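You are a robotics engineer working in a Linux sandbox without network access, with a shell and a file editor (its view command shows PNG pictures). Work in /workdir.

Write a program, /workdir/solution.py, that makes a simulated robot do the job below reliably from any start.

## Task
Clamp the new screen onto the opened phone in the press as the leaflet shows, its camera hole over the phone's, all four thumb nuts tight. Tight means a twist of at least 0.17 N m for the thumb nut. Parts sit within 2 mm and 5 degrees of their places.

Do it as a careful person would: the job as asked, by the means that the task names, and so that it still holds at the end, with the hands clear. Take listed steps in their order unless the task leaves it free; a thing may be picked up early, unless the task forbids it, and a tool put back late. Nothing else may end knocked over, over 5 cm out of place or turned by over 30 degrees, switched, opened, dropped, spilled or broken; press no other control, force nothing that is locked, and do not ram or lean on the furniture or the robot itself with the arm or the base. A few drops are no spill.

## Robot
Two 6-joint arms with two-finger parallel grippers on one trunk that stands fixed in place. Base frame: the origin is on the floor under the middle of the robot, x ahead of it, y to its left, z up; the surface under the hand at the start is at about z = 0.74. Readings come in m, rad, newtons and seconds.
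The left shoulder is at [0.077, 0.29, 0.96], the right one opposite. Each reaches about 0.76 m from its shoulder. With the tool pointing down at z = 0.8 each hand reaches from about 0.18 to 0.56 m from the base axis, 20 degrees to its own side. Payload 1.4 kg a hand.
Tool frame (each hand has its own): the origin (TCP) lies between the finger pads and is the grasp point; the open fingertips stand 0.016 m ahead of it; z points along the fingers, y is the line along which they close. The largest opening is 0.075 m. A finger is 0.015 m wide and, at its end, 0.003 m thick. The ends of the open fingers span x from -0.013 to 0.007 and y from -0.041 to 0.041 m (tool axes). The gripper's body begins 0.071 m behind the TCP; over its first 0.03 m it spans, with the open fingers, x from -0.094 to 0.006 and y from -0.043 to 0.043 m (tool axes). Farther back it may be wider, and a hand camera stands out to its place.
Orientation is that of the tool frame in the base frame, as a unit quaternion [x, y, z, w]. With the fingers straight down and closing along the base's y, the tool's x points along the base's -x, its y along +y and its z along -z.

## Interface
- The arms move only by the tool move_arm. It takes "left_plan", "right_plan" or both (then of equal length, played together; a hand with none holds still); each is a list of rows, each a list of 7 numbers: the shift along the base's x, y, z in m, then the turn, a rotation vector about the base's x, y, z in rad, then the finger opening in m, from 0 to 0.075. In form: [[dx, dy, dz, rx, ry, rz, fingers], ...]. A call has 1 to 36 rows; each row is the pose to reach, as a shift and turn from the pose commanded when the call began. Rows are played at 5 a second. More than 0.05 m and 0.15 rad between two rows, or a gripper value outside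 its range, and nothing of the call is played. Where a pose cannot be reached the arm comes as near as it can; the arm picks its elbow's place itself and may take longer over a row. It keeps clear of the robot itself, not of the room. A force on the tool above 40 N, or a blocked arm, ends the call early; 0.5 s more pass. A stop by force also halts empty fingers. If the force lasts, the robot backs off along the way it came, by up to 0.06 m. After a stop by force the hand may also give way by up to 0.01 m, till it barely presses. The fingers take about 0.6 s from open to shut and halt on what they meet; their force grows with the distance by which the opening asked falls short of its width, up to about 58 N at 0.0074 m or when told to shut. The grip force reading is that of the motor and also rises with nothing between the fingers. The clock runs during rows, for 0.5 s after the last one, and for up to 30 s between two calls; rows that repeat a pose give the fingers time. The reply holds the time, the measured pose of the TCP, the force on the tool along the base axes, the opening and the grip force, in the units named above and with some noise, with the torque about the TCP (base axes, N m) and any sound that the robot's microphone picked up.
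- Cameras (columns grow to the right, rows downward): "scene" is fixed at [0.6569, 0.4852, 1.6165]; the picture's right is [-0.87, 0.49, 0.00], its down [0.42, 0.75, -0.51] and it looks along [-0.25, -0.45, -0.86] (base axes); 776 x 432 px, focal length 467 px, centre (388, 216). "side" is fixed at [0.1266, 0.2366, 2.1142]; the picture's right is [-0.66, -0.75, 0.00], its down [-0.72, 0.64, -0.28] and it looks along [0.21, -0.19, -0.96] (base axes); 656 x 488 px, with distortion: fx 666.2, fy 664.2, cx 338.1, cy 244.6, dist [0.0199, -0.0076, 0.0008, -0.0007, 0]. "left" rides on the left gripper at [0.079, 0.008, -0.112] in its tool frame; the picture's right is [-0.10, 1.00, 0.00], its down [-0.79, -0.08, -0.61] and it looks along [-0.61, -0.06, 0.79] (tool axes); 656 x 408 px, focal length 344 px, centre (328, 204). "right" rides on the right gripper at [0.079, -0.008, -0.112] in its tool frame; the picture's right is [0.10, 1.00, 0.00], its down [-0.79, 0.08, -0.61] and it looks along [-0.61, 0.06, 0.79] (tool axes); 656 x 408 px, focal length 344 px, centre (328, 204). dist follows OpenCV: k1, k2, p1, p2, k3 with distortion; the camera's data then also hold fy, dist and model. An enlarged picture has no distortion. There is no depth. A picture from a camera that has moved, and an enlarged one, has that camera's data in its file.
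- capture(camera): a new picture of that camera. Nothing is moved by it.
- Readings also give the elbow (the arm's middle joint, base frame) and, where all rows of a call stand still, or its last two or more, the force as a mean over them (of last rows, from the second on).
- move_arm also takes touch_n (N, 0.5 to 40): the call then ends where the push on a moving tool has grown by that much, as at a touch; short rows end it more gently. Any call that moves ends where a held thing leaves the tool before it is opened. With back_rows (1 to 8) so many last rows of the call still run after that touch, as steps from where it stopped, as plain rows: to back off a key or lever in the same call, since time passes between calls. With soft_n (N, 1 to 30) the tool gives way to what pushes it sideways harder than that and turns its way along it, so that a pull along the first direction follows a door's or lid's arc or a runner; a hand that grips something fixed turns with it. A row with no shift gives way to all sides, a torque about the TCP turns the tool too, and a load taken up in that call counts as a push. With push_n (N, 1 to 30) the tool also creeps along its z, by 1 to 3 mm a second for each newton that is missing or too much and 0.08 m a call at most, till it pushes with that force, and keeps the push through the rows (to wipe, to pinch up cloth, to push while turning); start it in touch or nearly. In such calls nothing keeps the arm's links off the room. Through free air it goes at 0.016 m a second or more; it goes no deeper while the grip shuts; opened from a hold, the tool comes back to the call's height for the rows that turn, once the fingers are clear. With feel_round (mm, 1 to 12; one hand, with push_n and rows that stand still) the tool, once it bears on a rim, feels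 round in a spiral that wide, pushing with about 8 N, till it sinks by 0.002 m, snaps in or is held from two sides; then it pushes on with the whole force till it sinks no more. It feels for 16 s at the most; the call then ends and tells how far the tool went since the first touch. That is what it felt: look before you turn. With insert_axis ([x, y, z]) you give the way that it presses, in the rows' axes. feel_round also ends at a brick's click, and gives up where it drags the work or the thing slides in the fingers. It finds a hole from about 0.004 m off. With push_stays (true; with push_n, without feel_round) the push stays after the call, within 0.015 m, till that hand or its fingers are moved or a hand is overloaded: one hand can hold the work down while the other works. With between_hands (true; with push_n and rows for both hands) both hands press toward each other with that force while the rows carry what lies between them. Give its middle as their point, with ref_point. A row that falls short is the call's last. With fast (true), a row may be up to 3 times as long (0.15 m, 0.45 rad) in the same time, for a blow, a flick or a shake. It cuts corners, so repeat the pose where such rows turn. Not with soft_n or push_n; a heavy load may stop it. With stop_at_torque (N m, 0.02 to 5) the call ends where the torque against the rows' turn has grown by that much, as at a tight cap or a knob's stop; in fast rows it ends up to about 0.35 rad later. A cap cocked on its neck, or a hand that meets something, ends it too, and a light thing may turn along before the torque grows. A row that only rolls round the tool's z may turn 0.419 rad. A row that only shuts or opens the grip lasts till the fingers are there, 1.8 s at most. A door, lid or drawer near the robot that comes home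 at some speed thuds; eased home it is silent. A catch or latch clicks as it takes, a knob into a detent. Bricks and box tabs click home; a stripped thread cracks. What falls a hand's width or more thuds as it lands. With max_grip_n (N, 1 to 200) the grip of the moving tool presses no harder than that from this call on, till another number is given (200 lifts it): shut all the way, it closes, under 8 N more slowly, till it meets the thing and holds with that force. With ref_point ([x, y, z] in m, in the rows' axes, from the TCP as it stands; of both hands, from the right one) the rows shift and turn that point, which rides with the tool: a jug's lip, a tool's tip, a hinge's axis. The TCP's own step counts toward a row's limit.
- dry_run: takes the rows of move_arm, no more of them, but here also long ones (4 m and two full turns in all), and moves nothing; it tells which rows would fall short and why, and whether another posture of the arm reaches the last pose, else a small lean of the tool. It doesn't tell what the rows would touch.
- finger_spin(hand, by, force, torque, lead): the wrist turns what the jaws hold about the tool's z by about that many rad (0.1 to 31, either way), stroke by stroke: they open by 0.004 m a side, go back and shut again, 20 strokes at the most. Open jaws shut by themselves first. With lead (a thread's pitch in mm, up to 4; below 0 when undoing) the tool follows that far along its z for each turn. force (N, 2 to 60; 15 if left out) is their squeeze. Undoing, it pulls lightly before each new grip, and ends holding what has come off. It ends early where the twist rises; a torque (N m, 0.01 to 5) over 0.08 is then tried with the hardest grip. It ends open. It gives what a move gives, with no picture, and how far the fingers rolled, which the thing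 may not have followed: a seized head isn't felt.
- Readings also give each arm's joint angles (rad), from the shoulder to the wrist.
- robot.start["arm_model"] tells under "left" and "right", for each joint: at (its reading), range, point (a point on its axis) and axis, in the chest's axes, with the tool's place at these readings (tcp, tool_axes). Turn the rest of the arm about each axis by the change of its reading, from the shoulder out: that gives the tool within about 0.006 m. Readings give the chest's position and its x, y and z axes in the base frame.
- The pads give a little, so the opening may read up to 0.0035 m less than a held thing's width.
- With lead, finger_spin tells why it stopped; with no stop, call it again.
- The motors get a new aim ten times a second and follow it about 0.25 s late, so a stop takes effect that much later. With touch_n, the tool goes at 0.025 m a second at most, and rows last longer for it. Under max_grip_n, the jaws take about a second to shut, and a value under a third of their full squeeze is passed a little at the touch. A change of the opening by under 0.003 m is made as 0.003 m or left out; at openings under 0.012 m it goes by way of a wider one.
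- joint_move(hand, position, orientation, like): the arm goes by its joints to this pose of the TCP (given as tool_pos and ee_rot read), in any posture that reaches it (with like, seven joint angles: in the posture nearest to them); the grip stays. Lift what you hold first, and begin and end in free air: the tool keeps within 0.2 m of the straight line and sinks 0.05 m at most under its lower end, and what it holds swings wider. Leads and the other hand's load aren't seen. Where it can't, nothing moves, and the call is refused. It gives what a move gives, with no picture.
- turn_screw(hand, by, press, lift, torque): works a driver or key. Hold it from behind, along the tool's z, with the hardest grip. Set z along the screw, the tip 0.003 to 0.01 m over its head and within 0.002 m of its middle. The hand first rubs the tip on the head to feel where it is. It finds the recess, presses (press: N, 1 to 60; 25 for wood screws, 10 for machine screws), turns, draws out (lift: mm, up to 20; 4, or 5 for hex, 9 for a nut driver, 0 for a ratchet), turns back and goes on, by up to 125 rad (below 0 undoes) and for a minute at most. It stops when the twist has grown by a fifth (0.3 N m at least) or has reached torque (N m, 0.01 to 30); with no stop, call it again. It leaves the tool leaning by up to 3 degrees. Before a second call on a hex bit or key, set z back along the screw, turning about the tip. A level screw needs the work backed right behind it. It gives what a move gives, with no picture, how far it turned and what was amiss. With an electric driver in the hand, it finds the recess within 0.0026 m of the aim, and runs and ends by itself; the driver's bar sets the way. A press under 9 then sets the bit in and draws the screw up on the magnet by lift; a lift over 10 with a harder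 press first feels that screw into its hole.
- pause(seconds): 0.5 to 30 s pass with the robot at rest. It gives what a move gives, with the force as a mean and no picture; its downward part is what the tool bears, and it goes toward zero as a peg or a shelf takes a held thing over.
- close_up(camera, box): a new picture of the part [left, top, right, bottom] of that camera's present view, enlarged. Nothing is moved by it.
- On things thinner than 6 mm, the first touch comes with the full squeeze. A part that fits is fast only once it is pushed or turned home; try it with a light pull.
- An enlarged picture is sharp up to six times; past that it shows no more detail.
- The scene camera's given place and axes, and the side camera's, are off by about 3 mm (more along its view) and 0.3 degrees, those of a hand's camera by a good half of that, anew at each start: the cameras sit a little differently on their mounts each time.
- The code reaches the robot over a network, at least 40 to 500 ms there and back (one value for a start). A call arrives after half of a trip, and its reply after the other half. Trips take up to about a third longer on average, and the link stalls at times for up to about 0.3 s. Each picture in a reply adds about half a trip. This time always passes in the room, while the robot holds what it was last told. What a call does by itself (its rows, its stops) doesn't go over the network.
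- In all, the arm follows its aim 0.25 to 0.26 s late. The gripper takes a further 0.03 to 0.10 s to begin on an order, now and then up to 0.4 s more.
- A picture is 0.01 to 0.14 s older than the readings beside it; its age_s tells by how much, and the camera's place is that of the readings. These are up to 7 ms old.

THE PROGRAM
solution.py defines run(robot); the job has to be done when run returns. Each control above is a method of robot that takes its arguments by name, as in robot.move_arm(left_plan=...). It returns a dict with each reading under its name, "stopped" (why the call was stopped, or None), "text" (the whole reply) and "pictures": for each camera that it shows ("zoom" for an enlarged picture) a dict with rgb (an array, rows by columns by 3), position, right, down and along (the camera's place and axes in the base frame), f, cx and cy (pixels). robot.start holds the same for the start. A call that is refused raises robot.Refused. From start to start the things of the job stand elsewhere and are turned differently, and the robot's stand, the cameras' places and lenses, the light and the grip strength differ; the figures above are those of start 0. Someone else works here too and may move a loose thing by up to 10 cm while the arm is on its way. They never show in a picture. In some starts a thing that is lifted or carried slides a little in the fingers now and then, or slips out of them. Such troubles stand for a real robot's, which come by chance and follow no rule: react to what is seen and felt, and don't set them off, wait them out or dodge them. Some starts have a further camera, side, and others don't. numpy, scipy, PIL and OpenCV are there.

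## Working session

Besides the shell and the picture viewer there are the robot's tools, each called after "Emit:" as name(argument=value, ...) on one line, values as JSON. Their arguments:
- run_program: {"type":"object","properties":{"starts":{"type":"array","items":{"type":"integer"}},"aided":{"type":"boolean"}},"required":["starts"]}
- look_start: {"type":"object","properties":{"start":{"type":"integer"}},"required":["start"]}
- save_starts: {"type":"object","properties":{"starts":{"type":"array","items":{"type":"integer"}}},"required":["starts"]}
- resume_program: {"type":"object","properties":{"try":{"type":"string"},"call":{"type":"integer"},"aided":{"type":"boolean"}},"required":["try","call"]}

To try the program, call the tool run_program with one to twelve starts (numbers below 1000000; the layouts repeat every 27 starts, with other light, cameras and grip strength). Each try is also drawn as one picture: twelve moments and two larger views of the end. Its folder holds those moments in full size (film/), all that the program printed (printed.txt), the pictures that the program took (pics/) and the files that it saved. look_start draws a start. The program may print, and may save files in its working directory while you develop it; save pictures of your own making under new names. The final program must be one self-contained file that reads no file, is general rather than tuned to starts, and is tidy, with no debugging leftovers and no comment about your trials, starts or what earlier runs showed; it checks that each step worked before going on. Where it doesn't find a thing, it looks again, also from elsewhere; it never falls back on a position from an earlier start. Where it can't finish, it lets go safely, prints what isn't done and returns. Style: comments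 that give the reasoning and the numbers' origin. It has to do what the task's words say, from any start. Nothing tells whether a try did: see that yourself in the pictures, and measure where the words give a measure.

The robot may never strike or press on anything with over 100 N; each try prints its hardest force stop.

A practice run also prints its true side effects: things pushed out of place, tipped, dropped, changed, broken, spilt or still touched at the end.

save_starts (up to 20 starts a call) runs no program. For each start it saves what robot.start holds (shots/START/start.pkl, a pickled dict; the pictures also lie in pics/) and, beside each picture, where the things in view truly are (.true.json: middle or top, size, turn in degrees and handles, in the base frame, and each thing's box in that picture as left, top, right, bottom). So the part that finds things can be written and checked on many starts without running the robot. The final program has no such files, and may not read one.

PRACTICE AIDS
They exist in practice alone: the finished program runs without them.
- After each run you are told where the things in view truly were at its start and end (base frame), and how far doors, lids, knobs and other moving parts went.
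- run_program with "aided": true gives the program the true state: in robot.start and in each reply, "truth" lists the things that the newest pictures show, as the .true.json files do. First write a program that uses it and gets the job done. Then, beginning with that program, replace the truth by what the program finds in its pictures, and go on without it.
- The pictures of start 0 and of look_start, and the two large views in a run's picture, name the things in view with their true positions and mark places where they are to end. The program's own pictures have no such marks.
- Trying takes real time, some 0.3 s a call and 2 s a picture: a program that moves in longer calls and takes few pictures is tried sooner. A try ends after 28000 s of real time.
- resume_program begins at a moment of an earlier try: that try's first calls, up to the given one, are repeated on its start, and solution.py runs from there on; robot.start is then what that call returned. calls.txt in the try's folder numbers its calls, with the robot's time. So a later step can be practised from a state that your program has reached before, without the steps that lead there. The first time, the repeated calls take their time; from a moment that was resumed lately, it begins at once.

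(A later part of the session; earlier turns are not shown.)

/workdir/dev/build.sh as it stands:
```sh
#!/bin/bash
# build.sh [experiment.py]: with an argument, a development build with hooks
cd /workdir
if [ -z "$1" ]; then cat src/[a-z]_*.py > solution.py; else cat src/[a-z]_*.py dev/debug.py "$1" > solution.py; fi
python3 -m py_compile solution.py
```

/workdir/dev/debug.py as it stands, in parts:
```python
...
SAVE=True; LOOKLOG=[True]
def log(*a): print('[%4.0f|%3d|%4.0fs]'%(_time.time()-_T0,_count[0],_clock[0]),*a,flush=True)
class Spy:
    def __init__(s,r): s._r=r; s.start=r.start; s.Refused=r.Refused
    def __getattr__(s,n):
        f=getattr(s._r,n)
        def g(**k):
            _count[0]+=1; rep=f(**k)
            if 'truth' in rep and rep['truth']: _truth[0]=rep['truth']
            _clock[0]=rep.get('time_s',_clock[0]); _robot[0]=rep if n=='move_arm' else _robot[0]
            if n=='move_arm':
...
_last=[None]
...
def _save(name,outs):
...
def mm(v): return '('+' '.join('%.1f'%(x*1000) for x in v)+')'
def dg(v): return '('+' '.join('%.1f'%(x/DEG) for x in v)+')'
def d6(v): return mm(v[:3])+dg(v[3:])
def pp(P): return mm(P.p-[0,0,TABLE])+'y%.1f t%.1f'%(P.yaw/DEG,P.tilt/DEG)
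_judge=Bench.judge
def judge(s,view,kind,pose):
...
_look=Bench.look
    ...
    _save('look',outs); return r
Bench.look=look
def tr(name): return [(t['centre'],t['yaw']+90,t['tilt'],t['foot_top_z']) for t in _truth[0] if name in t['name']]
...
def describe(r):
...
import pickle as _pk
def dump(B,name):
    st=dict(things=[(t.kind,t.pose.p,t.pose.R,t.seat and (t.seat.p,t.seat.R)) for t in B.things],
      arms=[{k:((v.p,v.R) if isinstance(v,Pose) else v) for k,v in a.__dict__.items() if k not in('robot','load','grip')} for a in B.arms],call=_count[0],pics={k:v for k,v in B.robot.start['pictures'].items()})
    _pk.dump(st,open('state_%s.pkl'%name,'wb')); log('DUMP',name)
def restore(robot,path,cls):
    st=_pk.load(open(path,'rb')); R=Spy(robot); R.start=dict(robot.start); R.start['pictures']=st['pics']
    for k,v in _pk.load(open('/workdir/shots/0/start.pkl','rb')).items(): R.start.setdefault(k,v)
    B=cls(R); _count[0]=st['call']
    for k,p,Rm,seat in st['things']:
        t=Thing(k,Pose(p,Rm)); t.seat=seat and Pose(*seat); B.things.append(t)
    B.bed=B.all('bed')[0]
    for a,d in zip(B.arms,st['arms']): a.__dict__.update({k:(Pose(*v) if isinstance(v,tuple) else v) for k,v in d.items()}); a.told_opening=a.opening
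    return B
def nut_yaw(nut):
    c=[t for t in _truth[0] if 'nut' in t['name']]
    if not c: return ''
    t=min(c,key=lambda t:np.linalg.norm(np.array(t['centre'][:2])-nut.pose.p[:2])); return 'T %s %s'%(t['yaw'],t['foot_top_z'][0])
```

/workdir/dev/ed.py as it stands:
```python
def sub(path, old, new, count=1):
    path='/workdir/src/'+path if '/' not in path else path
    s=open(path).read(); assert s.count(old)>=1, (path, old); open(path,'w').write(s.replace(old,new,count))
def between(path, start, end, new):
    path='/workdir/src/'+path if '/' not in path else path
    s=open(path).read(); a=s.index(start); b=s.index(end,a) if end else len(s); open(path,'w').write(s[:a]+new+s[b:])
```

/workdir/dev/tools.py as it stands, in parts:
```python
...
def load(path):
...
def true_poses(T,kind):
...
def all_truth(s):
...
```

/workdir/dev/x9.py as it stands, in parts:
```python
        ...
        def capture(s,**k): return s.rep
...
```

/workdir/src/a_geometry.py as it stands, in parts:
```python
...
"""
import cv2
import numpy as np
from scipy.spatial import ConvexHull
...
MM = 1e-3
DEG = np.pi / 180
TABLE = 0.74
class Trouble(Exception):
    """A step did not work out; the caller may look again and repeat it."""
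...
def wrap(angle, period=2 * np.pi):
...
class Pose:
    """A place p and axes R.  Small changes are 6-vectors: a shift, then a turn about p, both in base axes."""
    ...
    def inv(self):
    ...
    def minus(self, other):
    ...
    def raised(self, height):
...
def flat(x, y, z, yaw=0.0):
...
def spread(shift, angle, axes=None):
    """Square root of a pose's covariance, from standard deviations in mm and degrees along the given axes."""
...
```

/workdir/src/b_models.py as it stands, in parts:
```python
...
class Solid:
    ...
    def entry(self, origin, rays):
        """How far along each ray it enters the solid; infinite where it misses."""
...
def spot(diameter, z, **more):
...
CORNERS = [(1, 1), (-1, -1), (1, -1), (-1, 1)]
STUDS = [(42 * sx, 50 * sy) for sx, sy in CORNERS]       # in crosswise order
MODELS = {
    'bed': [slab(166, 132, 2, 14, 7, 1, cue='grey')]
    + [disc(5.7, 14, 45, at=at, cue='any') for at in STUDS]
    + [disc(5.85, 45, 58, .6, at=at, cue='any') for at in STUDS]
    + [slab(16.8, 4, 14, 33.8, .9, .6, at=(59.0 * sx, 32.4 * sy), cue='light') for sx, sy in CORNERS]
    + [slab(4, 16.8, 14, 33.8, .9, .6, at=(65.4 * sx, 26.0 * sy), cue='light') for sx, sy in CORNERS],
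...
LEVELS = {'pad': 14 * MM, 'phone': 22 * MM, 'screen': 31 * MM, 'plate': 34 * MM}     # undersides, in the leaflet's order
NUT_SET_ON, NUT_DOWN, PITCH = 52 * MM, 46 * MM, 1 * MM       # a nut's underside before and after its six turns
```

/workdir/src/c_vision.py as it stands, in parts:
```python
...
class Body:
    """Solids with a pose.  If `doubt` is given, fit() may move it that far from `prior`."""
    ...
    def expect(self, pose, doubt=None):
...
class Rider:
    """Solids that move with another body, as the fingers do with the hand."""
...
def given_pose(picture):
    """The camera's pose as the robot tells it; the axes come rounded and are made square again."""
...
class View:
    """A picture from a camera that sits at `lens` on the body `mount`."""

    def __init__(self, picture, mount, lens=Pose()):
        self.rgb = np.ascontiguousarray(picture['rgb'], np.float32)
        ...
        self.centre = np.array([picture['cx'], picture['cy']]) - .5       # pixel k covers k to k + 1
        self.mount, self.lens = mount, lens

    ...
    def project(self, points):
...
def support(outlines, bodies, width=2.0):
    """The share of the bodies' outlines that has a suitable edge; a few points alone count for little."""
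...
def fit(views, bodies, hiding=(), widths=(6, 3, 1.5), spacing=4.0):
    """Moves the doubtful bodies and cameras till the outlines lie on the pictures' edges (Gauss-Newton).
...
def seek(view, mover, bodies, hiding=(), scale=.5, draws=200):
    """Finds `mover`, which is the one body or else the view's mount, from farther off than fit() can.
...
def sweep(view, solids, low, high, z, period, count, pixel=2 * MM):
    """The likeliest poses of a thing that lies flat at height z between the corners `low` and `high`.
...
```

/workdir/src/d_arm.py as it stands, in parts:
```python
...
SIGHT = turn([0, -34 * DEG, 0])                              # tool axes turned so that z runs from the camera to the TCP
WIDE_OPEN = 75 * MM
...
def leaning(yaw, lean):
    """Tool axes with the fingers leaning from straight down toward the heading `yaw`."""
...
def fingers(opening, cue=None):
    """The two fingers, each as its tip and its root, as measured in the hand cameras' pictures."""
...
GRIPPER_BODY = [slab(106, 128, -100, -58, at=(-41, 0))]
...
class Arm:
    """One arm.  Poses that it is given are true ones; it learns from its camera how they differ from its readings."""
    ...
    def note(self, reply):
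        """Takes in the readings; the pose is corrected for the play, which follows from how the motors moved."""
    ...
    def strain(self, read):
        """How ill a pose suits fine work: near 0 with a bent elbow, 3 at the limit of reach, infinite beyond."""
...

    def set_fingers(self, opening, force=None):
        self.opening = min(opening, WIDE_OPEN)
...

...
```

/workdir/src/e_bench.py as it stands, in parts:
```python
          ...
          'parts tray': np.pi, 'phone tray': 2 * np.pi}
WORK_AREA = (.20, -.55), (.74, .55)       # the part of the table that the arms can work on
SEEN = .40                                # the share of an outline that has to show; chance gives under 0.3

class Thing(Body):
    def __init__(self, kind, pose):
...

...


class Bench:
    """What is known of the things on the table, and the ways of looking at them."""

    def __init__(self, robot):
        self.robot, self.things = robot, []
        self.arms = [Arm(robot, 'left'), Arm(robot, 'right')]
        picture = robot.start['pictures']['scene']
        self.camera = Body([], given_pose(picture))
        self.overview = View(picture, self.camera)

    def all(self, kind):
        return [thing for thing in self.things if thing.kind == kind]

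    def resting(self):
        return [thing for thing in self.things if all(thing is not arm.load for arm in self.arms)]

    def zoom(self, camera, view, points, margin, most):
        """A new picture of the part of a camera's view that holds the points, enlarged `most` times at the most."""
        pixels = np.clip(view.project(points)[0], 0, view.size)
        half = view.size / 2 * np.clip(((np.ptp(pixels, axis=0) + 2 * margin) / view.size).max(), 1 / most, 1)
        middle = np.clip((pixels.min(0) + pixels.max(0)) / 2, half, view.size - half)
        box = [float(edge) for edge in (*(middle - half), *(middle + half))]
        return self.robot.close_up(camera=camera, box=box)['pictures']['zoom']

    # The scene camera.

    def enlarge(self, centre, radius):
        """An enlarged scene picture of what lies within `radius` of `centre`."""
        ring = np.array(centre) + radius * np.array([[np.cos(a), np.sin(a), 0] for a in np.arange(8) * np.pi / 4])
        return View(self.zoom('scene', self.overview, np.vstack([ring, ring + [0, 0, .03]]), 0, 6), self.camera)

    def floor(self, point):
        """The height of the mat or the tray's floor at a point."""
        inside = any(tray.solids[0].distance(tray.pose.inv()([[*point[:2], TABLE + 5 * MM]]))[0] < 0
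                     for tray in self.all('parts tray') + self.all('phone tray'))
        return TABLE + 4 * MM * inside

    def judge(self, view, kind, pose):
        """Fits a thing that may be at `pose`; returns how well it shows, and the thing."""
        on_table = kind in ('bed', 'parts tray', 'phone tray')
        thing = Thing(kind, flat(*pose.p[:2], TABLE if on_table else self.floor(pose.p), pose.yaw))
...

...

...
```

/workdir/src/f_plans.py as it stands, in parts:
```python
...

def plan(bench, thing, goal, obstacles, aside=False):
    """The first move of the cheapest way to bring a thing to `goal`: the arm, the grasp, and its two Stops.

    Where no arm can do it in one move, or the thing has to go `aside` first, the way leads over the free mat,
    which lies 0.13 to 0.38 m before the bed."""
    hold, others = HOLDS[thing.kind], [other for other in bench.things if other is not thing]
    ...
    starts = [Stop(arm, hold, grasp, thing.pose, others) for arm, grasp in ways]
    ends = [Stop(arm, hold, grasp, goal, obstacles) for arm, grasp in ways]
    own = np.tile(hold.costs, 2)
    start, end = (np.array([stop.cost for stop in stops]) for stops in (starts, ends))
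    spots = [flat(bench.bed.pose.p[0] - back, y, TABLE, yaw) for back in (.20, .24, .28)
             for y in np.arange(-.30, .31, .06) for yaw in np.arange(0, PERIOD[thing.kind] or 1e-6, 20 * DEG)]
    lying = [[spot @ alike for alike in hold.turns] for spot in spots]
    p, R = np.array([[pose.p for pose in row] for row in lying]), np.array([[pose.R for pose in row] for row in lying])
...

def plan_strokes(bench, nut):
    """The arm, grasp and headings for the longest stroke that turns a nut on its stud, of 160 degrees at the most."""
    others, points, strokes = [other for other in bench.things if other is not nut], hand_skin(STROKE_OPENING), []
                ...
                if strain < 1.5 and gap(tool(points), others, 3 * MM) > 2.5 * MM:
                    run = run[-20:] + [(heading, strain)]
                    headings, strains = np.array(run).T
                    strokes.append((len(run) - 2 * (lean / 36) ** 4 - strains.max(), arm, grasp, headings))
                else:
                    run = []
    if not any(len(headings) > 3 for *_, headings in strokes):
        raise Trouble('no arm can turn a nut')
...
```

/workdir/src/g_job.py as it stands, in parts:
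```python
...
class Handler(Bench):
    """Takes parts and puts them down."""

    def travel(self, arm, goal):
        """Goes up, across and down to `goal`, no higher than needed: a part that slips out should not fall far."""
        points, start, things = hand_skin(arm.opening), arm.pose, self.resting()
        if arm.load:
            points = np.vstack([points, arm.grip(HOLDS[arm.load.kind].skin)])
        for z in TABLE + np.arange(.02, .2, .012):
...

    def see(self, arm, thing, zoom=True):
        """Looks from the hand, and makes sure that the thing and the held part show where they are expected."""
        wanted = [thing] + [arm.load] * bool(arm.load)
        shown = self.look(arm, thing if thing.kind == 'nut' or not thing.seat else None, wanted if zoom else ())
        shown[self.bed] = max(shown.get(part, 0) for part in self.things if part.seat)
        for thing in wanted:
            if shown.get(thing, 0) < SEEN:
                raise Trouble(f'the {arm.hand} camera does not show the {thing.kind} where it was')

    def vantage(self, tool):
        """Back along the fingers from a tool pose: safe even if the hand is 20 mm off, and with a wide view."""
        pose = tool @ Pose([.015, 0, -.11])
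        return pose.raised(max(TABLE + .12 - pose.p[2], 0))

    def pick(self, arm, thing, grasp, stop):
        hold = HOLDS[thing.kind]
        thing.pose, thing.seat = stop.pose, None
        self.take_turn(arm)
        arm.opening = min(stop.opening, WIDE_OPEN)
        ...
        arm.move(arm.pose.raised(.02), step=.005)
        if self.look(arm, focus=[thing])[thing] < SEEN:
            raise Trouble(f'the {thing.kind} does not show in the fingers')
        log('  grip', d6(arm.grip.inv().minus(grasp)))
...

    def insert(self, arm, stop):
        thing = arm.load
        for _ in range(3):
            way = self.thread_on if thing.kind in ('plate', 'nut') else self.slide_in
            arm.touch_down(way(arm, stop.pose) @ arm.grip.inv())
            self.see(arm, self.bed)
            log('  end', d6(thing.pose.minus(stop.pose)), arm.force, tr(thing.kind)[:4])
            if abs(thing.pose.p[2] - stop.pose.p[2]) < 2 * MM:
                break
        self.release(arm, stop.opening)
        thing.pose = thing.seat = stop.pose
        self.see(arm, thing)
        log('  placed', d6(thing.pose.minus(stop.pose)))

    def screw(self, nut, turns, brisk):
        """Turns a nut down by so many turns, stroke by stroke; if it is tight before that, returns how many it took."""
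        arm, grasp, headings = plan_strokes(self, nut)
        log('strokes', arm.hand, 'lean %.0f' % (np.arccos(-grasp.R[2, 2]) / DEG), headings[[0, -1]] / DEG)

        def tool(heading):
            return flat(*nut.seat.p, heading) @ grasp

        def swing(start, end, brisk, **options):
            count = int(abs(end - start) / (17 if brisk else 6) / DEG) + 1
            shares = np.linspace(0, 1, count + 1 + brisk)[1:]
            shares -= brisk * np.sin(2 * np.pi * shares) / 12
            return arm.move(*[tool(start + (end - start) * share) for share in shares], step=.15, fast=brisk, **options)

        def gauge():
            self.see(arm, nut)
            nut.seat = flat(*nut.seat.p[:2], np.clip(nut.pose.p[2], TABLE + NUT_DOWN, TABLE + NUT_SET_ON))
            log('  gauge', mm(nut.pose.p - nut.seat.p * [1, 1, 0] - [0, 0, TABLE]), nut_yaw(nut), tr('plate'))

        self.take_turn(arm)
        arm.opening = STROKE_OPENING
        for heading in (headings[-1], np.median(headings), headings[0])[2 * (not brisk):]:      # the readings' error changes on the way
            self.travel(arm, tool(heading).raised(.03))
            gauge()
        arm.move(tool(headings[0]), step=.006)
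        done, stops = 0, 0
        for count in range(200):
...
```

```bash
cd /workdir; cp -r src dev/src_before_job; python3 - <<'EOF'
exec(open('/workdir/dev/ed.py').read())
# ---- views know their camera
sub('c_vision.py','''    """A picture from a camera that sits at `lens` on the body `mount`."""

    def __init__(self, picture, mount, lens=Pose()):''','''    """A picture from the camera `name`, which sits at `lens` on the body `mount`."""

    def __init__(self, picture, mount, lens=Pose(), name=None):''')
sub('c_vision.py','self.mount, self.lens = mount, lens','self.mount, self.lens, self.name = mount, lens, name')
sub('d_arm.py','''    def set_fingers(self''','''    def wait(self):
        """Lets the hand come to rest: after a quick move it swings for another 0.3 s."""
        self.note(self.robot.pause(seconds=.5))

    def set_fingers(self''')
between('e_bench.py','WORK_AREA =','class Thing','''COUNTS = {'bed': 1, 'parts tray': 1, 'phone tray': 1, 'screen': 1, 'phone': 1, 'pad': 1, 'plate': 1, 'nut': 4}
WORK_AREA = (.20, -.55), (.74, .55)       # the part of the table that the arms can work on
SEEN = .40                                # the share of an outline that has to show; chance gives under 0.3


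''')
between('e_bench.py','class Bench:',None,'''class Bench:
    """What is known of the things on the table, and the ways of looking at them."""

    def __init__(self, robot):
        self.robot, self.things = robot, []
        self.arms = [Arm(robot, 'left'), Arm(robot, 'right')]

    def all(self, kind):
        return [thing for thing in self.things if thing.kind == kind]

    def seated(self, kind):
        return [thing for thing in self.all(kind) if thing.seat]

    def loose(self, kind):
        for thing in self.all(kind):
            if not thing.seat:
                return thing
        raise Trouble(f'no camera shows a loose {kind}')

    def resting(self):
        return [thing for thing in self.things if all(thing is not arm.load for arm in self.arms)]

    @property
    def bed(self):
        if not self.all('bed'):
            raise Trouble('no camera shows the press')
        return self.all('bed')[0]

    def zoom(self, view, points, margin, most):
        """A new picture of the part of a view that holds the points, enlarged `most` times at the most."""
        pixels = np.clip(view.project(points)[0], 0, view.size)
        half = view.size / 2 * np.clip(((np.ptp(pixels, axis=0) + 2 * margin) / view.size).max(), 1 / most, 1)
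        middle = np.clip((pixels.min(0) + pixels.max(0)) / 2, half, view.size - half)
        box = [float(edge) for edge in (*(middle - half), *(middle + half))]
        return View(self.robot.close_up(camera=view.name, box=box)['pictures']['zoom'], view.mount, view.lens)

    # Finding things anywhere on the table.

    def scene_view(self):
        picture = self.robot.capture(camera='scene')['pictures']['scene']
        return View(picture, Body([], given_pose(picture)), name='scene')

    def hand_view(self, arm):
        picture = self.robot.capture(camera=arm.hand)['pictures'][arm.hand]
        return View(picture, Body([], arm.pose), arm.lens, arm.hand)

    def enlarge(self, view, kind, pose):
        """A new, enlarged picture of where a thing may lie."""
        radius = max(solid.radius for solid in MODELS[kind]) + .02
        ring = pose.p + radius * np.array([[np.cos(a), np.sin(a), 0] for a in np.arange(8) * np.pi / 4])
        return self.zoom(view, np.vstack([ring, ring + [0, 0, .03]]), 0, 6 if view.name == 'scene' else 2)

    def floor(self, eye, point):
        """The height at which the line of sight through a point meets the mat, a tray's floor or the press."""
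        ray = np.array([point - eye])
        hits = [solid.entry(thing.pose.inv()(eye), ray @ thing.pose.R)[0] for thing in self.things for solid in thing.solids
                if (thing.seat or 'tray' in thing.kind) and solid.hard and min((solid.high - solid.low)[:2]) > .04]
        return max(TABLE, eye[2] + ray[0, 2] * min(hits, default=np.inf))

    def judge(self, view, kind, guess, propped=False):
        """Fits a thing that seems to be at `guess`; returns how well it shows, and the thing.

        It is taken to lie flat, or else to be `propped` on something, as the screen is on the phone."""
        eye, sight = view.pose.p, guess.p - view.pose.p
        z = TABLE if kind == 'bed' or 'tray' in kind else self.floor(eye, guess.p) + 8 * MM * propped
        thing = Thing(kind, Pose(eye + sight * (z - eye[2]) / sight[2], guess.R))
        rise, tilt = (7, 5) if propped else (1.5, 1) if kind in LEVELS else (.2, .1)
        thing.expect(thing.pose, spread(np.array([4, 4, rise]), np.array([tilt, tilt, .01 if kind == 'nut' else 3])))
        pixel = np.linalg.norm(sight) / view.f
        others = [other for other in self.resting() if 'tray' not in other.kind]
        seek(view, thing, [thing], others, min(pixel / (1.2 * MM), 1), 120 if propped else 60)
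        shown = support(fit([view], [thing], others, (3, 1.5)), [thing])
        return shown - .05 * propped, thing         # with more freedom a fit is always a little better

    def find(self, view, kind):
        """Searches a view for the missing things of a kind, and checks each guess in an enlarged picture."""
        z = TABLE + {'screen': 11, 'bed': 0, 'parts tray': 0, 'phone tray': 0}.get(kind, 4) * MM
        turns = (0, np.pi) if PERIOD[kind] > np.pi else (0, np.pi / 2) if kind == 'parts tray' else (0,)
        for guess in sweep(view, MODELS[kind], *WORK_AREA, z, PERIOD[kind], COUNTS[kind] + 3):
            if kind in self.missing() and all(np.linalg.norm(guess.p - thing.pose.p) > .02 for thing in self.all(kind)):
                near = self.enlarge(view, kind, guess)
                shown, thing = max((self.judge(near, kind, guess @ flat(0, 0, 0, yaw), propped) for yaw in turns
                                    for propped in (False, True)[:1 + (kind in LEVELS)]), key=lambda result: result[0])
                if kind == 'bed':           # both of its ends look alike; the leaflet has the holes at the far one
                    thing = Thing(kind, flat(*thing.pose.p[:2], TABLE, wrap(thing.pose.yaw, np.pi)))
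                if shown > SEEN:
                    self.things.append(thing)

    def missing(self):
        return [kind for kind, count in COUNTS.items() if len(self.all(kind)) < count]

    def survey(self, view):
        for kind in self.missing():
            self.find(view, kind)

    def is_seated(self, view, thing):
        """Whether a view shows a part where it belongs in the press."""
        thing.loosen(1.5, .7)
        others = [other for other in self.things if other is not thing]
        return support(fit([self.enlarge(view, thing.kind, thing.seat)], [thing], others), [thing]) > .55

    # Seeing where a hand is.

    def calibrate(self, arm):
        """Measures where the hand's camera sits, which is told only to 2 mm, from the fingertips in its picture."""
        picture = self.robot.close_up(camera=arm.hand, box=[164, 90, 492, 294])['pictures']['zoom']
        camera = Body([], arm.given_lens, spread(2.5, .15))
        view, tips = View(picture, camera), Body(fingers(WIDE_OPEN, 'dark'), Pose())
        seek(view, camera, [tips], draws=60)
        shown = support(fit([view], [tips], (), (3, 1.5, 1.5), 2), [tips])
        if shown > SEEN:
            arm.lens = camera.pose
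        return shown > SEEN

    def look(self, arm, target=None, focus=(), wide=1):
        """Takes a picture from the hand and fits the held part, the hand itself and the things around it.

        The picture is enlarged on the things in `focus`.  The target is sought over a wider range than the
        others, and everything `wide` times as far as usual.  Returns the things that show."""
        arm.wait()
        if arm.load:
            arm.load.pose = arm.pose @ arm.grip
        if focus:
            whole = View(self.robot.start['pictures'][arm.hand], Body([], arm.pose), arm.lens, arm.hand)
            view = self.zoom(whole, np.vstack([thing.pose(solid.points) for thing in focus for solid in thing.solids]), 45, 2)
        else:
            view = self.hand_view(arm)
        hand, scale = view.mount, 200 / view.f          # searches run on pictures shrunk to a focal length of 200 px
        hiding, shown = [Rider(fingers(arm.width) + GRIPPER_BODY, hand)], []
        if arm.load:
            # The fingers fix the part sideways; it can slide between them and pivot about their line.  They hide
            # a nut's width, which alone would tell its distance, so that stays as it was grasped.
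            slide = np.array([2.5 * wide, .6, .1 if arm.load.kind == 'nut' else 2.5 * wide])
            arm.load.expect(hand.pose @ arm.grip, spread(slide, np.array([1, 3, 1]) * wide, hand.pose.R @ SIGHT))
            seek(view, arm.load, [arm.load], hiding, scale, 100 * wide)
            if support(fit([view], [arm.load], hiding, (3, 1.5, 1.5)), [arm.load]) > SEEN:
                arm.grip, shown = hand.pose.inv() @ arm.load.pose, [arm.load]
            hiding.append(Rider(arm.load.solids, hand, arm.grip))
        things = [thing for thing in self.resting() if np.linalg.norm(thing.pose.p - hand.pose.p) < .40]
        if things:
            causes = arm.causes(arm.read)
            doubt = wide * np.linalg.cholesky(causes @ arm.doubt @ causes.T + spread(1.5, .4) ** 2)
            hand.expect(hand.pose, doubt)
            for thing in things:
                thing.loosen(1.5, .7)
            seek(view, hand, things, hiding, scale, 200 * wide)
            if target:
                hand.doubt = None
                target.loosen(4 * wide, 2.5 * wide)
                seek(view, target, [target], hiding + [thing for thing in things if thing is not target], scale, 100 * wide)
                hand.doubt = doubt
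            outlines = fit([view], things, hiding, (4, 2, 1.5))
            if support(outlines, things) > .35:         # one thing alone may fit by chance, but not all together
                arm.learn(hand.pose, hand.covariance)
                shown += [thing for thing in things if support(outlines, [thing]) > SEEN]
        for thing in things:
            if thing not in shown:
                thing.pose = thing.prior
        if arm.load:
            arm.load.pose = arm.pose @ arm.grip
        return shown
''')
# ---- plans
sub('f_plans.py','''def plan(bench, thing, goal, obstacles, aside=False):''','''def mat_spots(bench, kind):
    """Poses on the free mat, which lies 0.13 to 0.38 m before the bed."""
    return [flat(bench.bed.pose.p[0] - back, y, TABLE, yaw) for back in (.20, .24, .28)
            for y in np.arange(-.30, .31, .06) for yaw in np.arange(0, PERIOD[kind] or 1e-6, 20 * DEG)]


def plan_relief(bench, arm):
    """The Stop on the mat at which an arm can best get rid of what it holds."""
    hold, others = HOLDS[arm.load.kind], bench.resting()
    stops = [Stop(arm, hold, arm.grip.inv(), spot, others) for spot in mat_spots(bench, arm.load.kind)
             if gap(spot(hold.skin), others, .03) > .025]
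    stops = [stop for stop in stops if stop.cost < np.inf]
    if not stops:
        raise Trouble(f'there is no room to put the {arm.load.kind} down')
    return min(stops, key=lambda stop: stop.cost + 2 * np.linalg.norm(stop.pose.p - arm.pose.p))


def plan(bench, thing, goal, aside=False):''')
sub('f_plans.py','''the way leads over the free mat,
    which lies 0.13 to 0.38 m before the bed."""''','''the way leads over the mat."""''')
sub('f_plans.py','goal, obstacles) for','goal, others) for')
sub('f_plans.py','''    spots = [flat(bench.bed.pose.p[0] - back, y, TABLE, yaw) for back in (.20, .24, .28)
             for y in np.arange(-.30, .31, .06) for yaw in np.arange(0, PERIOD[thing.kind] or 1e-6, 20 * DEG)]
''','''    spots = mat_spots(bench, thing.kind)
''')
sub('f_plans.py','''def plan_strokes(bench, nut):
    """The arm, grasp and headings for the longest stroke that turns a nut on its stud, of 160 degrees at the most."""''',
'''def plan_strokes(bench, nut, longest):
    """The arm, grasp and first and last heading for a stroke that turns a nut on its stud, up to `longest` degrees."""''')
sub('f_plans.py','run = run[-20:] + [(heading, strain)]','run = run[-(longest // 8):] + [(heading, strain)]')
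sub('f_plans.py','''arm, grasp, headings))
                else:''','''arm, grasp, headings[0], heading))
                else:''')
sub('f_plans.py','if not any(len(headings) > 3 for *_, headings in strokes):','if not any(first - last > 20 * DEG for *_, first, last in strokes):')

# ---- handling
between('g_job.py','    def see(self','    def vantage','''    def see(self, arm, thing, zoom=True):
        """Looks from the hand, and makes sure that the thing and the held part show about where they are expected."""
        wanted = [thing] + [arm.load] * bool(arm.load)
        target = thing if thing.kind == 'nut' or not thing.seat else None
        for focus, wide in [(wanted if zoom else (), 1), ((), 2)]:
            shown = self.look(arm, target, focus, wide)
            shown += [self.bed] * any(part.seat for part in shown)
            lost = [part.kind for part in wanted if part not in shown]
            if not lost:
                return
        raise Trouble(f'the {arm.hand} camera does not show the {lost[0]} where it was')

''')
sub('g_job.py','''    """Takes parts and puts them down."""

''','''    """Takes parts and puts them down."""

    def __init__(self, robot):
        super().__init__(robot)
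        self.handled = None                 # the thing that is being worked on

''')
sub('g_job.py','thing.pose, thing.seat = stop.pose, None\n','self.handled, thing.pose = thing, stop.pose\n')
sub('g_job.py','''        if self.look(arm, focus=[thing])[thing] < SEEN:
''','''        if thing not in self.look(arm, focus=[thing]) and thing not in self.look(arm, wide=2):
''')
between('g_job.py','    def insert(self',None,'''    def insert(self, arm, stop):
        """Puts the held part into the press, and lets go only when it is seen to be down all round."""
        thing = arm.load
        way, play, height = {'nut': (self.thread_on, 6.5, 1.5), 'plate': (self.thread_on, 3, 2.5)}.get(
            thing.kind, (self.slide_in, 3, 1.6))
        for _ in range(3):
            arm.touch_down(way(arm, stop.pose) @ arm.grip.inv())
            self.see(arm, self.bed)
            miss = thing.pose.p - stop.pose.p
            corners = thing.pose(np.array(CORNERS) @ np.diag(thing.high)[:2])[:, 2] - stop.pose.p[2]
            log('  end', d6(thing.pose.minus(stop.pose)), mm(corners), arm.force, tr(thing.kind)[:4] if thing.kind != 'nut' else '')
            if np.linalg.norm(miss[:2]) < play * MM and (miss[2] if thing.kind == 'nut' else corners.max()) < height * MM:
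                break
        else:
            raise Trouble(f'the {thing.kind} does not go down in the press')
        self.release(arm, stop.opening)
        thing.pose = thing.seat = stop.pose
        self.see(arm, thing)
        log('  placed', d6(thing.pose.minus(stop.pose)))

    def bring(self, thing, goal, aside=False):
        """Brings a part to its place in the press, or for now `aside` to the mat."""
        for _ in range(4):
            arm, grasp, start, end, final = plan(self, thing, goal, aside)
            log('plan', thing.kind, describe((arm, grasp, start, end, final)))
            self.pick(arm, thing, grasp, start)
            if final:
                return self.insert(arm, end)
            self.put_down(arm, end)
            if aside:
                return
        raise Trouble(f'no way to the press was found for the {thing.kind}')

    def let_go(self, arm):
        """After a mishap: frees the hand without dropping anything."""
        arm.wait()
        if arm.load and abs(arm.width - HOLDS[arm.load.kind].width) < 6 * MM:
            self.put_down(arm, plan_relief(self, arm))
        elif arm.opening == 0 and arm.width > 3 * MM:
            arm.set_fingers(arm.width + 12 * MM)
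        arm.load = None
        if arm.pose.p[2] < TABLE + .09:
            arm.move(arm.pose.raised(.04), step=.008)


class Spanner:
    """A hand that turns a nut on its stud stroke by stroke.  It leans, so it goes round the nut as on a cone."""

    def __init__(self, handler, nut, longest):
        self.handler, self.nut, handler.handled = handler, nut, nut
        self.arm, self.grasp, self.first, self.last = plan_strokes(handler, nut, longest)
        self.heading, self.strokes = self.first, 0
        log('strokes', self.arm.hand, 'lean %.0f' % (np.arccos(-self.grasp.R[2, 2]) / DEG), dg([self.first, self.last]))
        handler.take_turn(self.arm)
        self.arm.opening = STROKE_OPENING
        for heading in np.linspace(self.last, self.first, 3):       # the readings' error changes on the way
            handler.travel(self.arm, self.tool(heading).raised(.03))
            self.gauge()
        self.arm.move(self.tool(self.first), step=.006)

    def tool(self, heading):
        return flat(*self.nut.seat.p, heading) @ self.grasp

    def gauge(self):
        """Looks at the nut's height.  Counting turns is more exact, unless the nut has not followed the fingers."""
        self.handler.see(self.arm, self.nut)
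        log('  gauge', mm(self.nut.pose.p - self.nut.seat.p), mm([self.nut.seat.p[2] - TABLE]), nut_yaw(self.nut))
        if abs(self.nut.pose.p[2] - self.nut.seat.p[2]) > .8 * MM:
            self.nut.seat = flat(*self.nut.seat.p[:2], TABLE + np.clip(self.nut.pose.p[2] - TABLE, NUT_DOWN, NUT_SET_ON))

    def swing(self, end, brisk, **options):
        """Goes round to the heading `end`, by 17 or 4 degrees a row; brisk rows start and end gently."""
        count = int(abs(end - self.heading) / (17 if brisk else 4) / DEG) + 1
        shares = np.linspace(0, 1, count + 1 + brisk)[1:]
        shares -= brisk * np.sin(2 * np.pi * shares) / 12
        whole = self.arm.move(*[self.tool(self.heading + (end - self.heading) * share) for share in shares],
                              step=.15, fast=brisk, **options)
        self.heading = end + wrap((self.arm.pose @ self.grasp.inv()).yaw - end)
        return whole

    def stroke(self, most, brisk, force, torque):
        """Shuts the fingers and turns by `most` at the most.  Returns how far, and whether the nut held against it."""
        arm, nut = self.arm, self.nut
        if self.strokes:
            self.swing(self.first, True)
        if self.strokes % 6 == 0:
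            self.gauge()
            arm.settle(self.tool(self.first), 2 * MM, rise=1)
        before = arm.pose.minus(self.tool(self.first))
        arm.opening, self.strokes = 0, self.strokes + 1
        whole = self.swing(max(self.last, self.first - most), brisk, push=NO_PUSH, stop_at_torque=torque, max_grip_n=force)
        angle = self.first - self.heading
        if not brisk or not whole or self.strokes % 6 == 1: log('  stroke %.0f' % (angle / DEG), whole, d6(before), 'end', d6(arm.pose.minus(self.tool(self.heading))), mm([arm.width]), _robot[0][arm.hand + '_grip_force'], arm.force, arm.torque * 100, nut_yaw(nut))
        if not -4.5 * MM < arm.width - HOLDS['nut'].width < 1.5 * MM:
            raise Trouble('the fingers did not close on a nut')
        nut.seat = nut.seat.raised(max(-PITCH * angle / (2 * np.pi), TABLE + NUT_DOWN - nut.seat.p[2]))
        arm.opening = STROKE_OPENING
        return angle, not whole or arm.torque[2] > .75 * torque       # weak fingers slip before the stop is reached

    def leave(self):
        self.arm.move(self.arm.pose.raised(.025), step=.006)
        self.gauge()
''')
open('/workdir/src/h_job.py','w').write('''

# --------------------------------------------------------------------------------------------------- the job

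TRIES = 7                                   # for each step
# One nut alone would only tip the plate, so all four first go down to a third of a turn short of it.
NUT_NEAR = NUT_DOWN + .25 * MM


class Job(Handler):
    def __init__(self, robot):
        super().__init__(robot)
        self.unsighted = list(self.arms)
        self.unproved = list(range(len(STUDS)))         # the studs whose nuts are not yet known to be tight

    def stud(self, k):
        return self.bed.pose @ Pose([*np.array(STUDS[k]) * MM, NUT_SET_ON])

    def nut_on(self, k):
        return next((nut for nut in self.seated('nut') if np.linalg.norm(nut.seat.p - self.stud(k).p) < .02), None)

    def steps(self):
        """What remains to be done, in the leaflet's order: words, method and argument."""
        nuts = list(enumerate(map(self.nut_on, range(len(STUDS)))))
        return ([(f'sighting in the {arm.hand} hand', self.sight_in, arm) for arm in self.unsighted]
                + [(f'laying in the {kind}', self.stack, kind) for kind in LEVELS if not self.seated(kind)]
                + [(f'setting on nut {k + 1}', self.set_on, k) for k, nut in nuts if not nut]
                + [(f'running down nut {k + 1}', self.run_down, nut) for k, nut in nuts
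                   if not nut or nut.seat.p[2] > TABLE + NUT_NEAR + .1 * MM]
                + [(f'tightening nut {k + 1}', self.tighten, k) for k in self.unproved])

    def clear_hands(self):
        for arm in self.arms:
            self.let_go(arm)
            self.park(arm)

    def take_stock(self):
        """Finds anew all that is not in the press: with the scene camera, and what that misses from the hands."""
        self.clear_hands()
        view = self.scene_view()
        if self.handled and self.handled.seat and not self.is_seated(view, self.handled):
            self.handled.seat = None
        self.things, self.handled = [thing for thing in self.things if thing.seat], None
        self.survey(view)
        for heading in (0, -35 * DEG, 35 * DEG):
            for arm in self.arms:
                if self.missing():
                    log('scout', self.missing())
                    self.take_turn(arm)
                    self.travel(arm, Pose(arm.base * [1, 1, 0] + [.24, -.1 * arm.side, TABLE + .22], leaning(heading, 0)))
                    self.look(arm)
                    self.survey(self.hand_view(arm))
        log('stock', *['%s %s' % (t.kind, pp(t.pose)) for t in self.things if not t.seat and 'tray' not in t.kind])

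    def sight_in(self, arm):
        """Learns where the hand's camera sits and how far off the readings are, at a safe height over the bed."""
        self.calibrate(arm)
        self.take_turn(arm)
        hold, over = HOLDS['pad'], self.bed.pose.raised(.045)
        grasp = min(zip(hold.grasps, hold.costs), key=lambda way: way[1] + arm.strain(over @ way[0]))[0]
        self.travel(arm, self.vantage(over @ grasp))
        self.see(arm, self.bed, zoom=False)
        self.travel(arm, over.raised(.03) @ grasp)
        self.see(arm, self.bed)
        self.unsighted.remove(arm)

    def stack(self, kind):
        if kind == 'phone' and self.loose('screen').pose.p[2] > TABLE + 5 * MM:
            # The screen lies on the phone or beside it.  From the mat it can be taken with the fingertips flush.
            self.bring(self.loose('screen'), self.bed.pose.raised(LEVELS['screen']), aside=True)
            self.take_stock()
        self.bring(self.loose(kind), self.bed.pose.raised(LEVELS[kind]))

    def set_on(self, k):
        self.bring(self.loose('nut'), self.stud(k))

    def run_down(self, nut):
        """Spins a nut down with a light grip, which slips at 0.13 N m."""
        spanner, total = Spanner(self, nut, 160), 0
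        while nut.seat.p[2] > TABLE + NUT_NEAR + .05 * MM:
            if total > 20 * np.pi or spanner.strokes > 100:
                raise Trouble('a nut does not go down its stud')
            total += spanner.stroke(2 * np.pi * (nut.seat.p[2] - TABLE - NUT_NEAR) / PITCH, True, 15, .3)[0]
        spanner.leave()

    def tighten(self, k):
        """Turns a nut till it twice holds against 0.3 N m; of that reading, up to 0.1 N m is the joints' friction."""
        spanner, total, holds = Spanner(self, self.nut_on(k), 72), 0, 0
        while holds < 2:
            if spanner.strokes > 15:
                raise Trouble('a nut does not get tight')
            angle, held = spanner.stroke(np.inf if holds == 0 else 30 * DEG, False, 55, .3)
            total, holds = total + angle, holds + 1 if held else 0
        spanner.leave()
        log('tight', k, 'after %.0f' % (total / DEG), [(t['yaw'], t['foot_top_z'][0]) for t in _truth[0] if 'nut' in t['name']])
        self.unproved.remove(k)
        if total > 45 * DEG:                # it has pressed the stack down further, which may have eased the others
            self.unproved = [(k + later) % len(STUDS) for later in range(1, len(STUDS))]

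    def work(self):
        tries, muddled = Counter(), True
        while self.steps() and tries[self.steps()[0][0]] < TRIES:
            words = self.steps()[0][0]
            tries[words] += 1
            try:
                if muddled:
                    self.take_stock()
                words, method, argument = self.steps()[0]
                log('STEP', words)
                method(argument)
                self.handled, muddled = None, False
                dump(self, words.replace(' ', '_'))
            except (Trouble, self.robot.Refused) as trouble:
                log('TROUBLE')
                print(f'Trouble in {words}: {trouble}.')
                muddled = True


def run(robot):
    job = Job(robot)
    job.work()
    for _ in range(3):
        try:
            job.clear_hands()
            break
        except (Trouble, robot.Refused) as trouble:
            print(f'Trouble in clearing the hands: {trouble}.')
    left = [words for words, _, _ in job.steps()]
    print('Not done: ' + ', '.join(left) + '.' if left else 'The screen is clamped on and all four nuts are tight.')
''')
sub('a_geometry.py','import cv2\n','from collections import Counter\n\nimport cv2\n')
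EOF
git -C /workdir status 2>/dev/null | head -1; sed -n 1,60p dev/t7.py; ls shots; ls shots/0 shots/0/pics
```

```text
exec(open('/workdir/dev/lib.py').read())
PER={'bed':np.pi,'pad':np.pi,'screen':2*np.pi}
Z={'bed':.74,'pad':.744,'screen':.753}
for s in list(range(0,20))+list(range(27,47,3)):
    st=pickle.load(open(f'shots/{s}/start.pkl','rb')); T=all_truth(s); pic=st['pictures']['scene']
    v=View(pic,Body([],given_pose(pic))); out=[]
    for k in PER:
        P=sweep(v,MODELS[k],(.25,-.5),(.70,.5),Z[k],PER[k],4)
        out.append(str(((P[0].p-true_poses(T,k)[0].p)[:2]*1000).round()))
    print(s,' '.join(out),pic['position'],end=' | ' if s%2==0 else '\n')
0
1
10
11
12
13
14
15
16
17
18
19
2
27
28
29
3
30
31
32
33
34
35
36
37
38
39
4
40
41
42
43
44
45
46
5
6
7
8
9
shots/0:
pics
start.pkl

shots/0/pics:
000_left.json
000_left.png
000_left.true.json
000_right.json
000_right.png
000_right.true.json
000_scene.json
000_scene.png
000_scene.true.json
000_side.json
000_side.png
000_side.true.json
```

```bash
cd /workdir; python3 - <<'EOF'
exec(open('/workdir/dev/ed.py').read())
sub('h_job.py','''        if kind == 'phone' and self.loose('screen').pose.p[2] > TABLE + 5 * MM:
            # The screen lies on the phone or beside it.  From the mat it can be taken with the fingertips flush.
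            self.bring(self.loose('screen'), self.bed.pose.raised(LEVELS['screen']), aside=True)
            self.take_stock()
''','''        if kind == 'phone':
            # The screen starts on the phone or beside it.  From the mat it can be taken with the fingertips flush.
            screen = self.loose('screen')
            if gap(screen.pose(HOLDS['screen'].skin), self.all('phone tray') + self.all('phone')) < 12 * MM:
                self.bring(screen, self.bed.pose.raised(LEVELS['screen']), aside=True)
                self.take_stock()
''')
sub('e_bench.py','''        for guess in sweep(''','''        lies = (True,) if kind == 'screen' else (False, True) if kind in LEVELS else (False,)
        for guess in sweep(''')
sub('e_bench.py','''                shown, thing = max((self.judge(near, kind, guess @ flat(0, 0, 0, yaw), propped) for yaw in turns
                                    for propped in (False, True)[:1 + (kind in LEVELS)]), key=lambda result: result[0])
''','''                shown, thing = max((self.judge(near, kind, guess @ flat(0, 0, 0, yaw), propped)
                                    for yaw in turns for propped in lies), key=lambda result: result[0])
''')
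d='/workdir/dev/debug.py'
between(d,'_judge=Bench.judge','_cal=','''_judge=Bench.judge; _J=[]
def judge(s,view,kind,pose,propped=False):
    r=_judge(s,view,kind,pose,propped); _J.append((r[0],propped,_last[-1])); return r
Bench.judge=judge
_find=Bench.find
def find(s,view,kind):
    del _J[:]; n=len(s.things); _find(s,view,kind)
    log('find',view.name,kind,' '.join('%.2f%s'%(v,'p'*p) for v,p,_ in _J),*[pp(t.pose) for t in s.things[n:]])
    if _J and (kind in LEVELS or len(s.things)==n): _save('j_'+kind.replace(' ',''),max(_J,key=lambda j:j[0])[2])
Bench.find=find
_iss=Bench.is_seated
def is_seated(s,view,thing):
    r=_iss(s,view,thing); log('is_seated',thing.kind,r,'%.2f'%support(_last[-1],[thing])); _save('seated',_last[-1]); return r
Bench.is_seated=is_seated
''')
between(d,'def look(','Bench.look=look','''def look(s,arm,target=None,focus=(),wide=1):
    before=arm.pose; g0=arm.grip; t=_time.time(); r0=arm.read
    r=_look(s,arm,target,focus,wide)
    outs=[o[0] for o in _last if o and o[0].view is _last[-1][0].view]
    o=_last[-1]; B=o[0].bodies; sup={b:support(o,[b]) for b in B}
    ld=[support([x],[arm.load]) for x in outs if arm.load in x.bodies]
    log('look',arm.hand[0],'W'*(wide>1),'all %.2f'%support(o,B),'surp',d6(arm.pose.minus(before)-arm.read.minus(r0)),'err',d6(arm.pose.minus(arm.read)),' '.join('%s:%.2f'%(getattr(th,'kind','?')[:5],v) for th,v in sup.items() if v>0),('LOAD %.2f '%ld[-1]+d6(arm.grip.minus(g0)) if arm.load and g0 and ld else ''),'%.1fs'%(_time.time()-t))
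    _save('look',outs); return r
''')
between(d,'def dump(','def nut_yaw','''def dump(B,name):
    st=dict(things=[(t.kind,t.pose.p,t.pose.R,t.seat and (t.seat.p,t.seat.R)) for t in B.things],
      arms=[{k:((v.p,v.R) if isinstance(v,Pose) else v) for k,v in a.__dict__.items() if k not in('robot','load','grip')} for a in B.arms],call=_count[0],
      unsighted=[B.arms.index(a) for a in B.unsighted],unproved=list(B.unproved))
    if not _os.path.exists('state_start.pkl'): _pk.dump({k:v for k,v in B.robot.start.items() if k!='truth'},open('state_start.pkl','wb'))
    _pk.dump(st,open('state_%d.pkl'%_count[0],'wb')); log('DUMP',name)
def restore(robot,run,call):
    import glob; run=glob.glob('/workdir/runs/%s*'%run)[0]
    st=_pk.load(open(run+'/state_%d.pkl'%call,'rb')); R=Spy(robot); R.start=_pk.load(open(run+'/state_start.pkl','rb'))
    B=Job(R); _count[0]=st['call']
    for k,p,Rm,seat in st['things']:
        t=Thing(k,Pose(p,Rm)); t.seat=seat and Pose(*seat); B.things.append(t)
    for a,d in zip(B.arms,st['arms']): a.__dict__.update({k:(Pose(*v) if isinstance(v,tuple) else v) for k,v in d.items()})
    B.unsighted=[B.arms[i] for i in st['unsighted']]; B.unproved=st['unproved']
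    return B
''')
sub(d,"def log(*a): print('[%4.0f|%3d|%4.0fs]'%(_time.time()-_T0,_count[0],_clock[0]),*a,flush=True)",
"""def log(*a):
    with open('log.txt','a') as f: print('[%4.0f|%3d|%4.0fs]'%(_time.time()-_T0,_count[0],_clock[0]),*a,file=f)
_print=print
def print(*a,**k):
    _print(*a,**k)
    if 'file' not in k: log('PRINT',*a)""")
sub(d,"_robot[0]=rep if n=='move_arm' else _robot[0]","_robot[0]=rep if n=='move_arm' else _robot[0]")
open('/workdir/dev/full.py','w').write('''_run=run
def run(robot):
    try: _run(Spy(robot))
    except Exception:
        import traceback; log('CRASH',traceback.format_exc()); raise
    log('END cpu %.0f'%_time.process_time())
''')
EOF
dev/build.sh dev/full.py; python3 -m pyflakes solution.py 2>/dev/null | head; cat dev/lib.py | head -30
```

```text
import glob as _g
for _f in sorted(_g.glob('/workdir/src/[a-z]_*.py'))+['/workdir/dev/tools.py']: exec(compile(open(_f).read(),_f,'exec'))
```

```bash
cd /workdir; cat dev/tools.py; ls dev/t*.py dev/p*.py; grep -l "class Fake" dev/*.py; sed -n 1,50p dev/p1.py
```

```text
import json,pickle,time,glob
np.set_printoptions(precision=2,suppress=True,linewidth=200)
def draw(outlines, scale=1, width=2):
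    T = []
    for o in outlines:
        im = cv2.resize(o.view.rgb[..., ::-1].astype(np.uint8), None, fx=scale, fy=scale, interpolation=cv2.INTER_CUBIC)
        gap, like = o.match(width); px=o.view.project(o.points())[0]
        for p, l in zip(px, like):
            cv2.circle(im, tuple(int(v) for v in np.round(((p + .5) * scale - .5) * 16)), 12, (0, int(255 * min(1, 1.5 * l)), int(255 * max(0, 1 - 1.5 * l))), -1, cv2.LINE_AA, 4)
        T.append(im)
    return T
def grid(T, cols=2, out='/workdir/dev/m.png'):
    h, w = max(t.shape[0] for t in T), max(t.shape[1] for t in T)
    T = [cv2.copyMakeBorder(t, 0, h - t.shape[0], 0, w - t.shape[1], cv2.BORDER_CONSTANT) for t in T]
    while len(T) % cols: T.append(T[0] * 0)
    cv2.imwrite(out, np.vstack([np.hstack(T[i:i + cols]) for i in range(0, len(T), cols)]))
def load(path):
    d = json.load(open(path[:-4] + '.json')); d['rgb'] = cv2.imread(path)[..., ::-1]; return d
NAMES={'bed':'press bed','pad':'press pad','plate':'press plate','phone':'opened phone','screen':'rimmed','nut':'nut'}
def true_poses(T,kind):
    out=[]
    for t in T:
        k=[k for k,n in NAMES.items() if n in t['name']]
        if 'tray' in t['name']: k=['parts tray' if t['size'][1]>.21 else 'phone tray']
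        if k==[kind]:
            p=flat(*t['centre'][:2],t['foot_top_z'][0],(t['yaw']+90)*DEG); p.true_tilt=t['tilt']; p.top=t['foot_top_z'][1]
            if all(np.linalg.norm(p.p-o.p)>.01 for o in out): out.append(p)
    return out
def all_truth(s):
    T=[]
    for f in glob.glob(f'/workdir/shots/{s}/pics/*.true.json'): T+=json.load(open(f))['things']
    return T
dev/p1.py
dev/p2.py
dev/plot.py
dev/t1.py
dev/t2.py
dev/t3.py
dev/t4.py
dev/t5.py
dev/t6.py
dev/t7.py
dev/tools.py
dev/tri.py
dev/an11.py
dev/an8.py
dev/p1.py
dev/x9.py
exec(open('/workdir/dev/lib.py').read())
import sys
class FakeRobot:
    def __init__(s,n): s.start=pickle.load(open(f'/workdir/shots/{n}/start.pkl','rb'))
def world(n):
    B=Bench(FakeRobot(n)); T=all_truth(n)
    for k in MODELS:
        for p in true_poses(T,k):
            if k=='screen': p.p[2]=(p.p[2]+p.top)/2-.0015+(.003 if p.true_tilt>2 else 0)
            B.things.append(Thing(k,p))
    B.bed=B.all('bed')[0]; return B
def describe(r):
    arm,g,a,b,final=r; t=a.pose@g
    lean=np.arccos(-g.R[2,2]); al=(g.p[0]+10*MM*g.R[0,2])*np.sign(-g.R[0,0])
    return '%s lean %2.0f along %3.0f hd %4.0f c %.1f o%2.0f -> (%.2f %.2f %4.0f) c %.1f o%2.0f'%(arm.hand[0],lean/DEG,al/MM,np.arctan2(-t.R[0,1],t.R[1,1])/DEG,a.cost,a.opening/MM,*b.pose.p[:2],b.pose.yaw/DEG,b.cost,b.opening/MM)
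if __name__=='__main__':
  for n in map(int,sys.argv[1:]):
    B=world(n); print('==',n,B.bed.pose.p[:2]); stack=[B.bed]; t0=time.time()
    def bring(th,goal,aside=False):
        out=[]
        for k in range(4):
            try: r=plan(B,th,goal,[t for t in B.things if t is not th],aside)
            except Trouble as e: out.append(str(e)); break
            out.append(describe(r)); th.pose=r[3].pose
            if r[4] or aside: break
        print('  ',th.kind.ljust(6),' | '.join(out))
    S=B.all('screen')[0]
    for kind,z in [('pad',14),('phone',22),('screen',31),('plate',34)]:
        if kind=='phone' and gap(B.all('phone')[0].pose.raised(.004)(HOLDS['phone'].skin),[S])<.012: bring(S,B.bed.pose.raised(.031),True)
        bring(B.all(kind)[0],B.bed.pose.raised(z*MM))
    for nut,at in zip(B.all('nut'),STUDS): bring(nut,B.bed.pose@Pose([at[0]*MM,at[1]*MM,.052]))
    print('   %.1fs'%(time.time()-t0))
```

```bash
cd /workdir; cat > dev/t8.py <<'EOF'
exec(open('/workdir/dev/lib.py').read())
import sys
class Fake:
    def __init__(s,n): s.start=pickle.load(open(f'/workdir/shots/{n}/start.pkl','rb'))
    def capture(s,camera): return {'pictures':{camera:s.start['pictures'][camera]}}
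    def close_up(s,camera,box):
        p=dict(s.start['pictures'][camera]); h,w=p['rgb'].shape[:2]; k=w/(box[2]-box[0])
        M=np.array([[k,0,(.5-box[0])*k-.5],[0,k,(.5-box[1])*k-.5]])
        p['rgb']=cv2.warpAffine(p['rgb'],M,(w,h),flags=cv2.INTER_CUBIC); p['f']*=k; p['cx']=(p['cx']-box[0])*k; p['cy']=(p['cy']-box[1])*k
        return {'pictures':{'zoom':p}}
for n in map(int,sys.argv[1:]):
    t0=time.time(); B=Job(Fake(n)); B.survey(B.scene_view()); T=all_truth(n)
    off=B.bed.pose.p-true_poses(T,'bed')[0].p
    print(n,B.missing(),'%.0fs'%(time.time()-t0),*['%s%s%.0f'%(t.kind[:3],((t.pose.p-off-q.p)*1000).round().astype(int),wrap(t.pose.yaw-q.yaw,PERIOD[t.kind]+1e-9)/DEG) for t in B.things if t.kind in LEVELS for q in true_poses(T,t.kind)[:1]], [w for w,_,_ in B.steps()][:1])
    B.survey(B.hand_view(B.arms[0]))
EOF
python3 dev/t8.py 0 5 11 16
```

```text
Traceback (most recent call last):
  File "/workdir/dev/t8.py", line 13, in <module>
    off=B.bed.pose.p-true_poses(T,'bed')[0].p
        ^^^^^
  File "/workdir/src/e_bench.py", line 57, in bed
    raise Trouble('no camera shows the press')
Trouble: no camera shows the press
```

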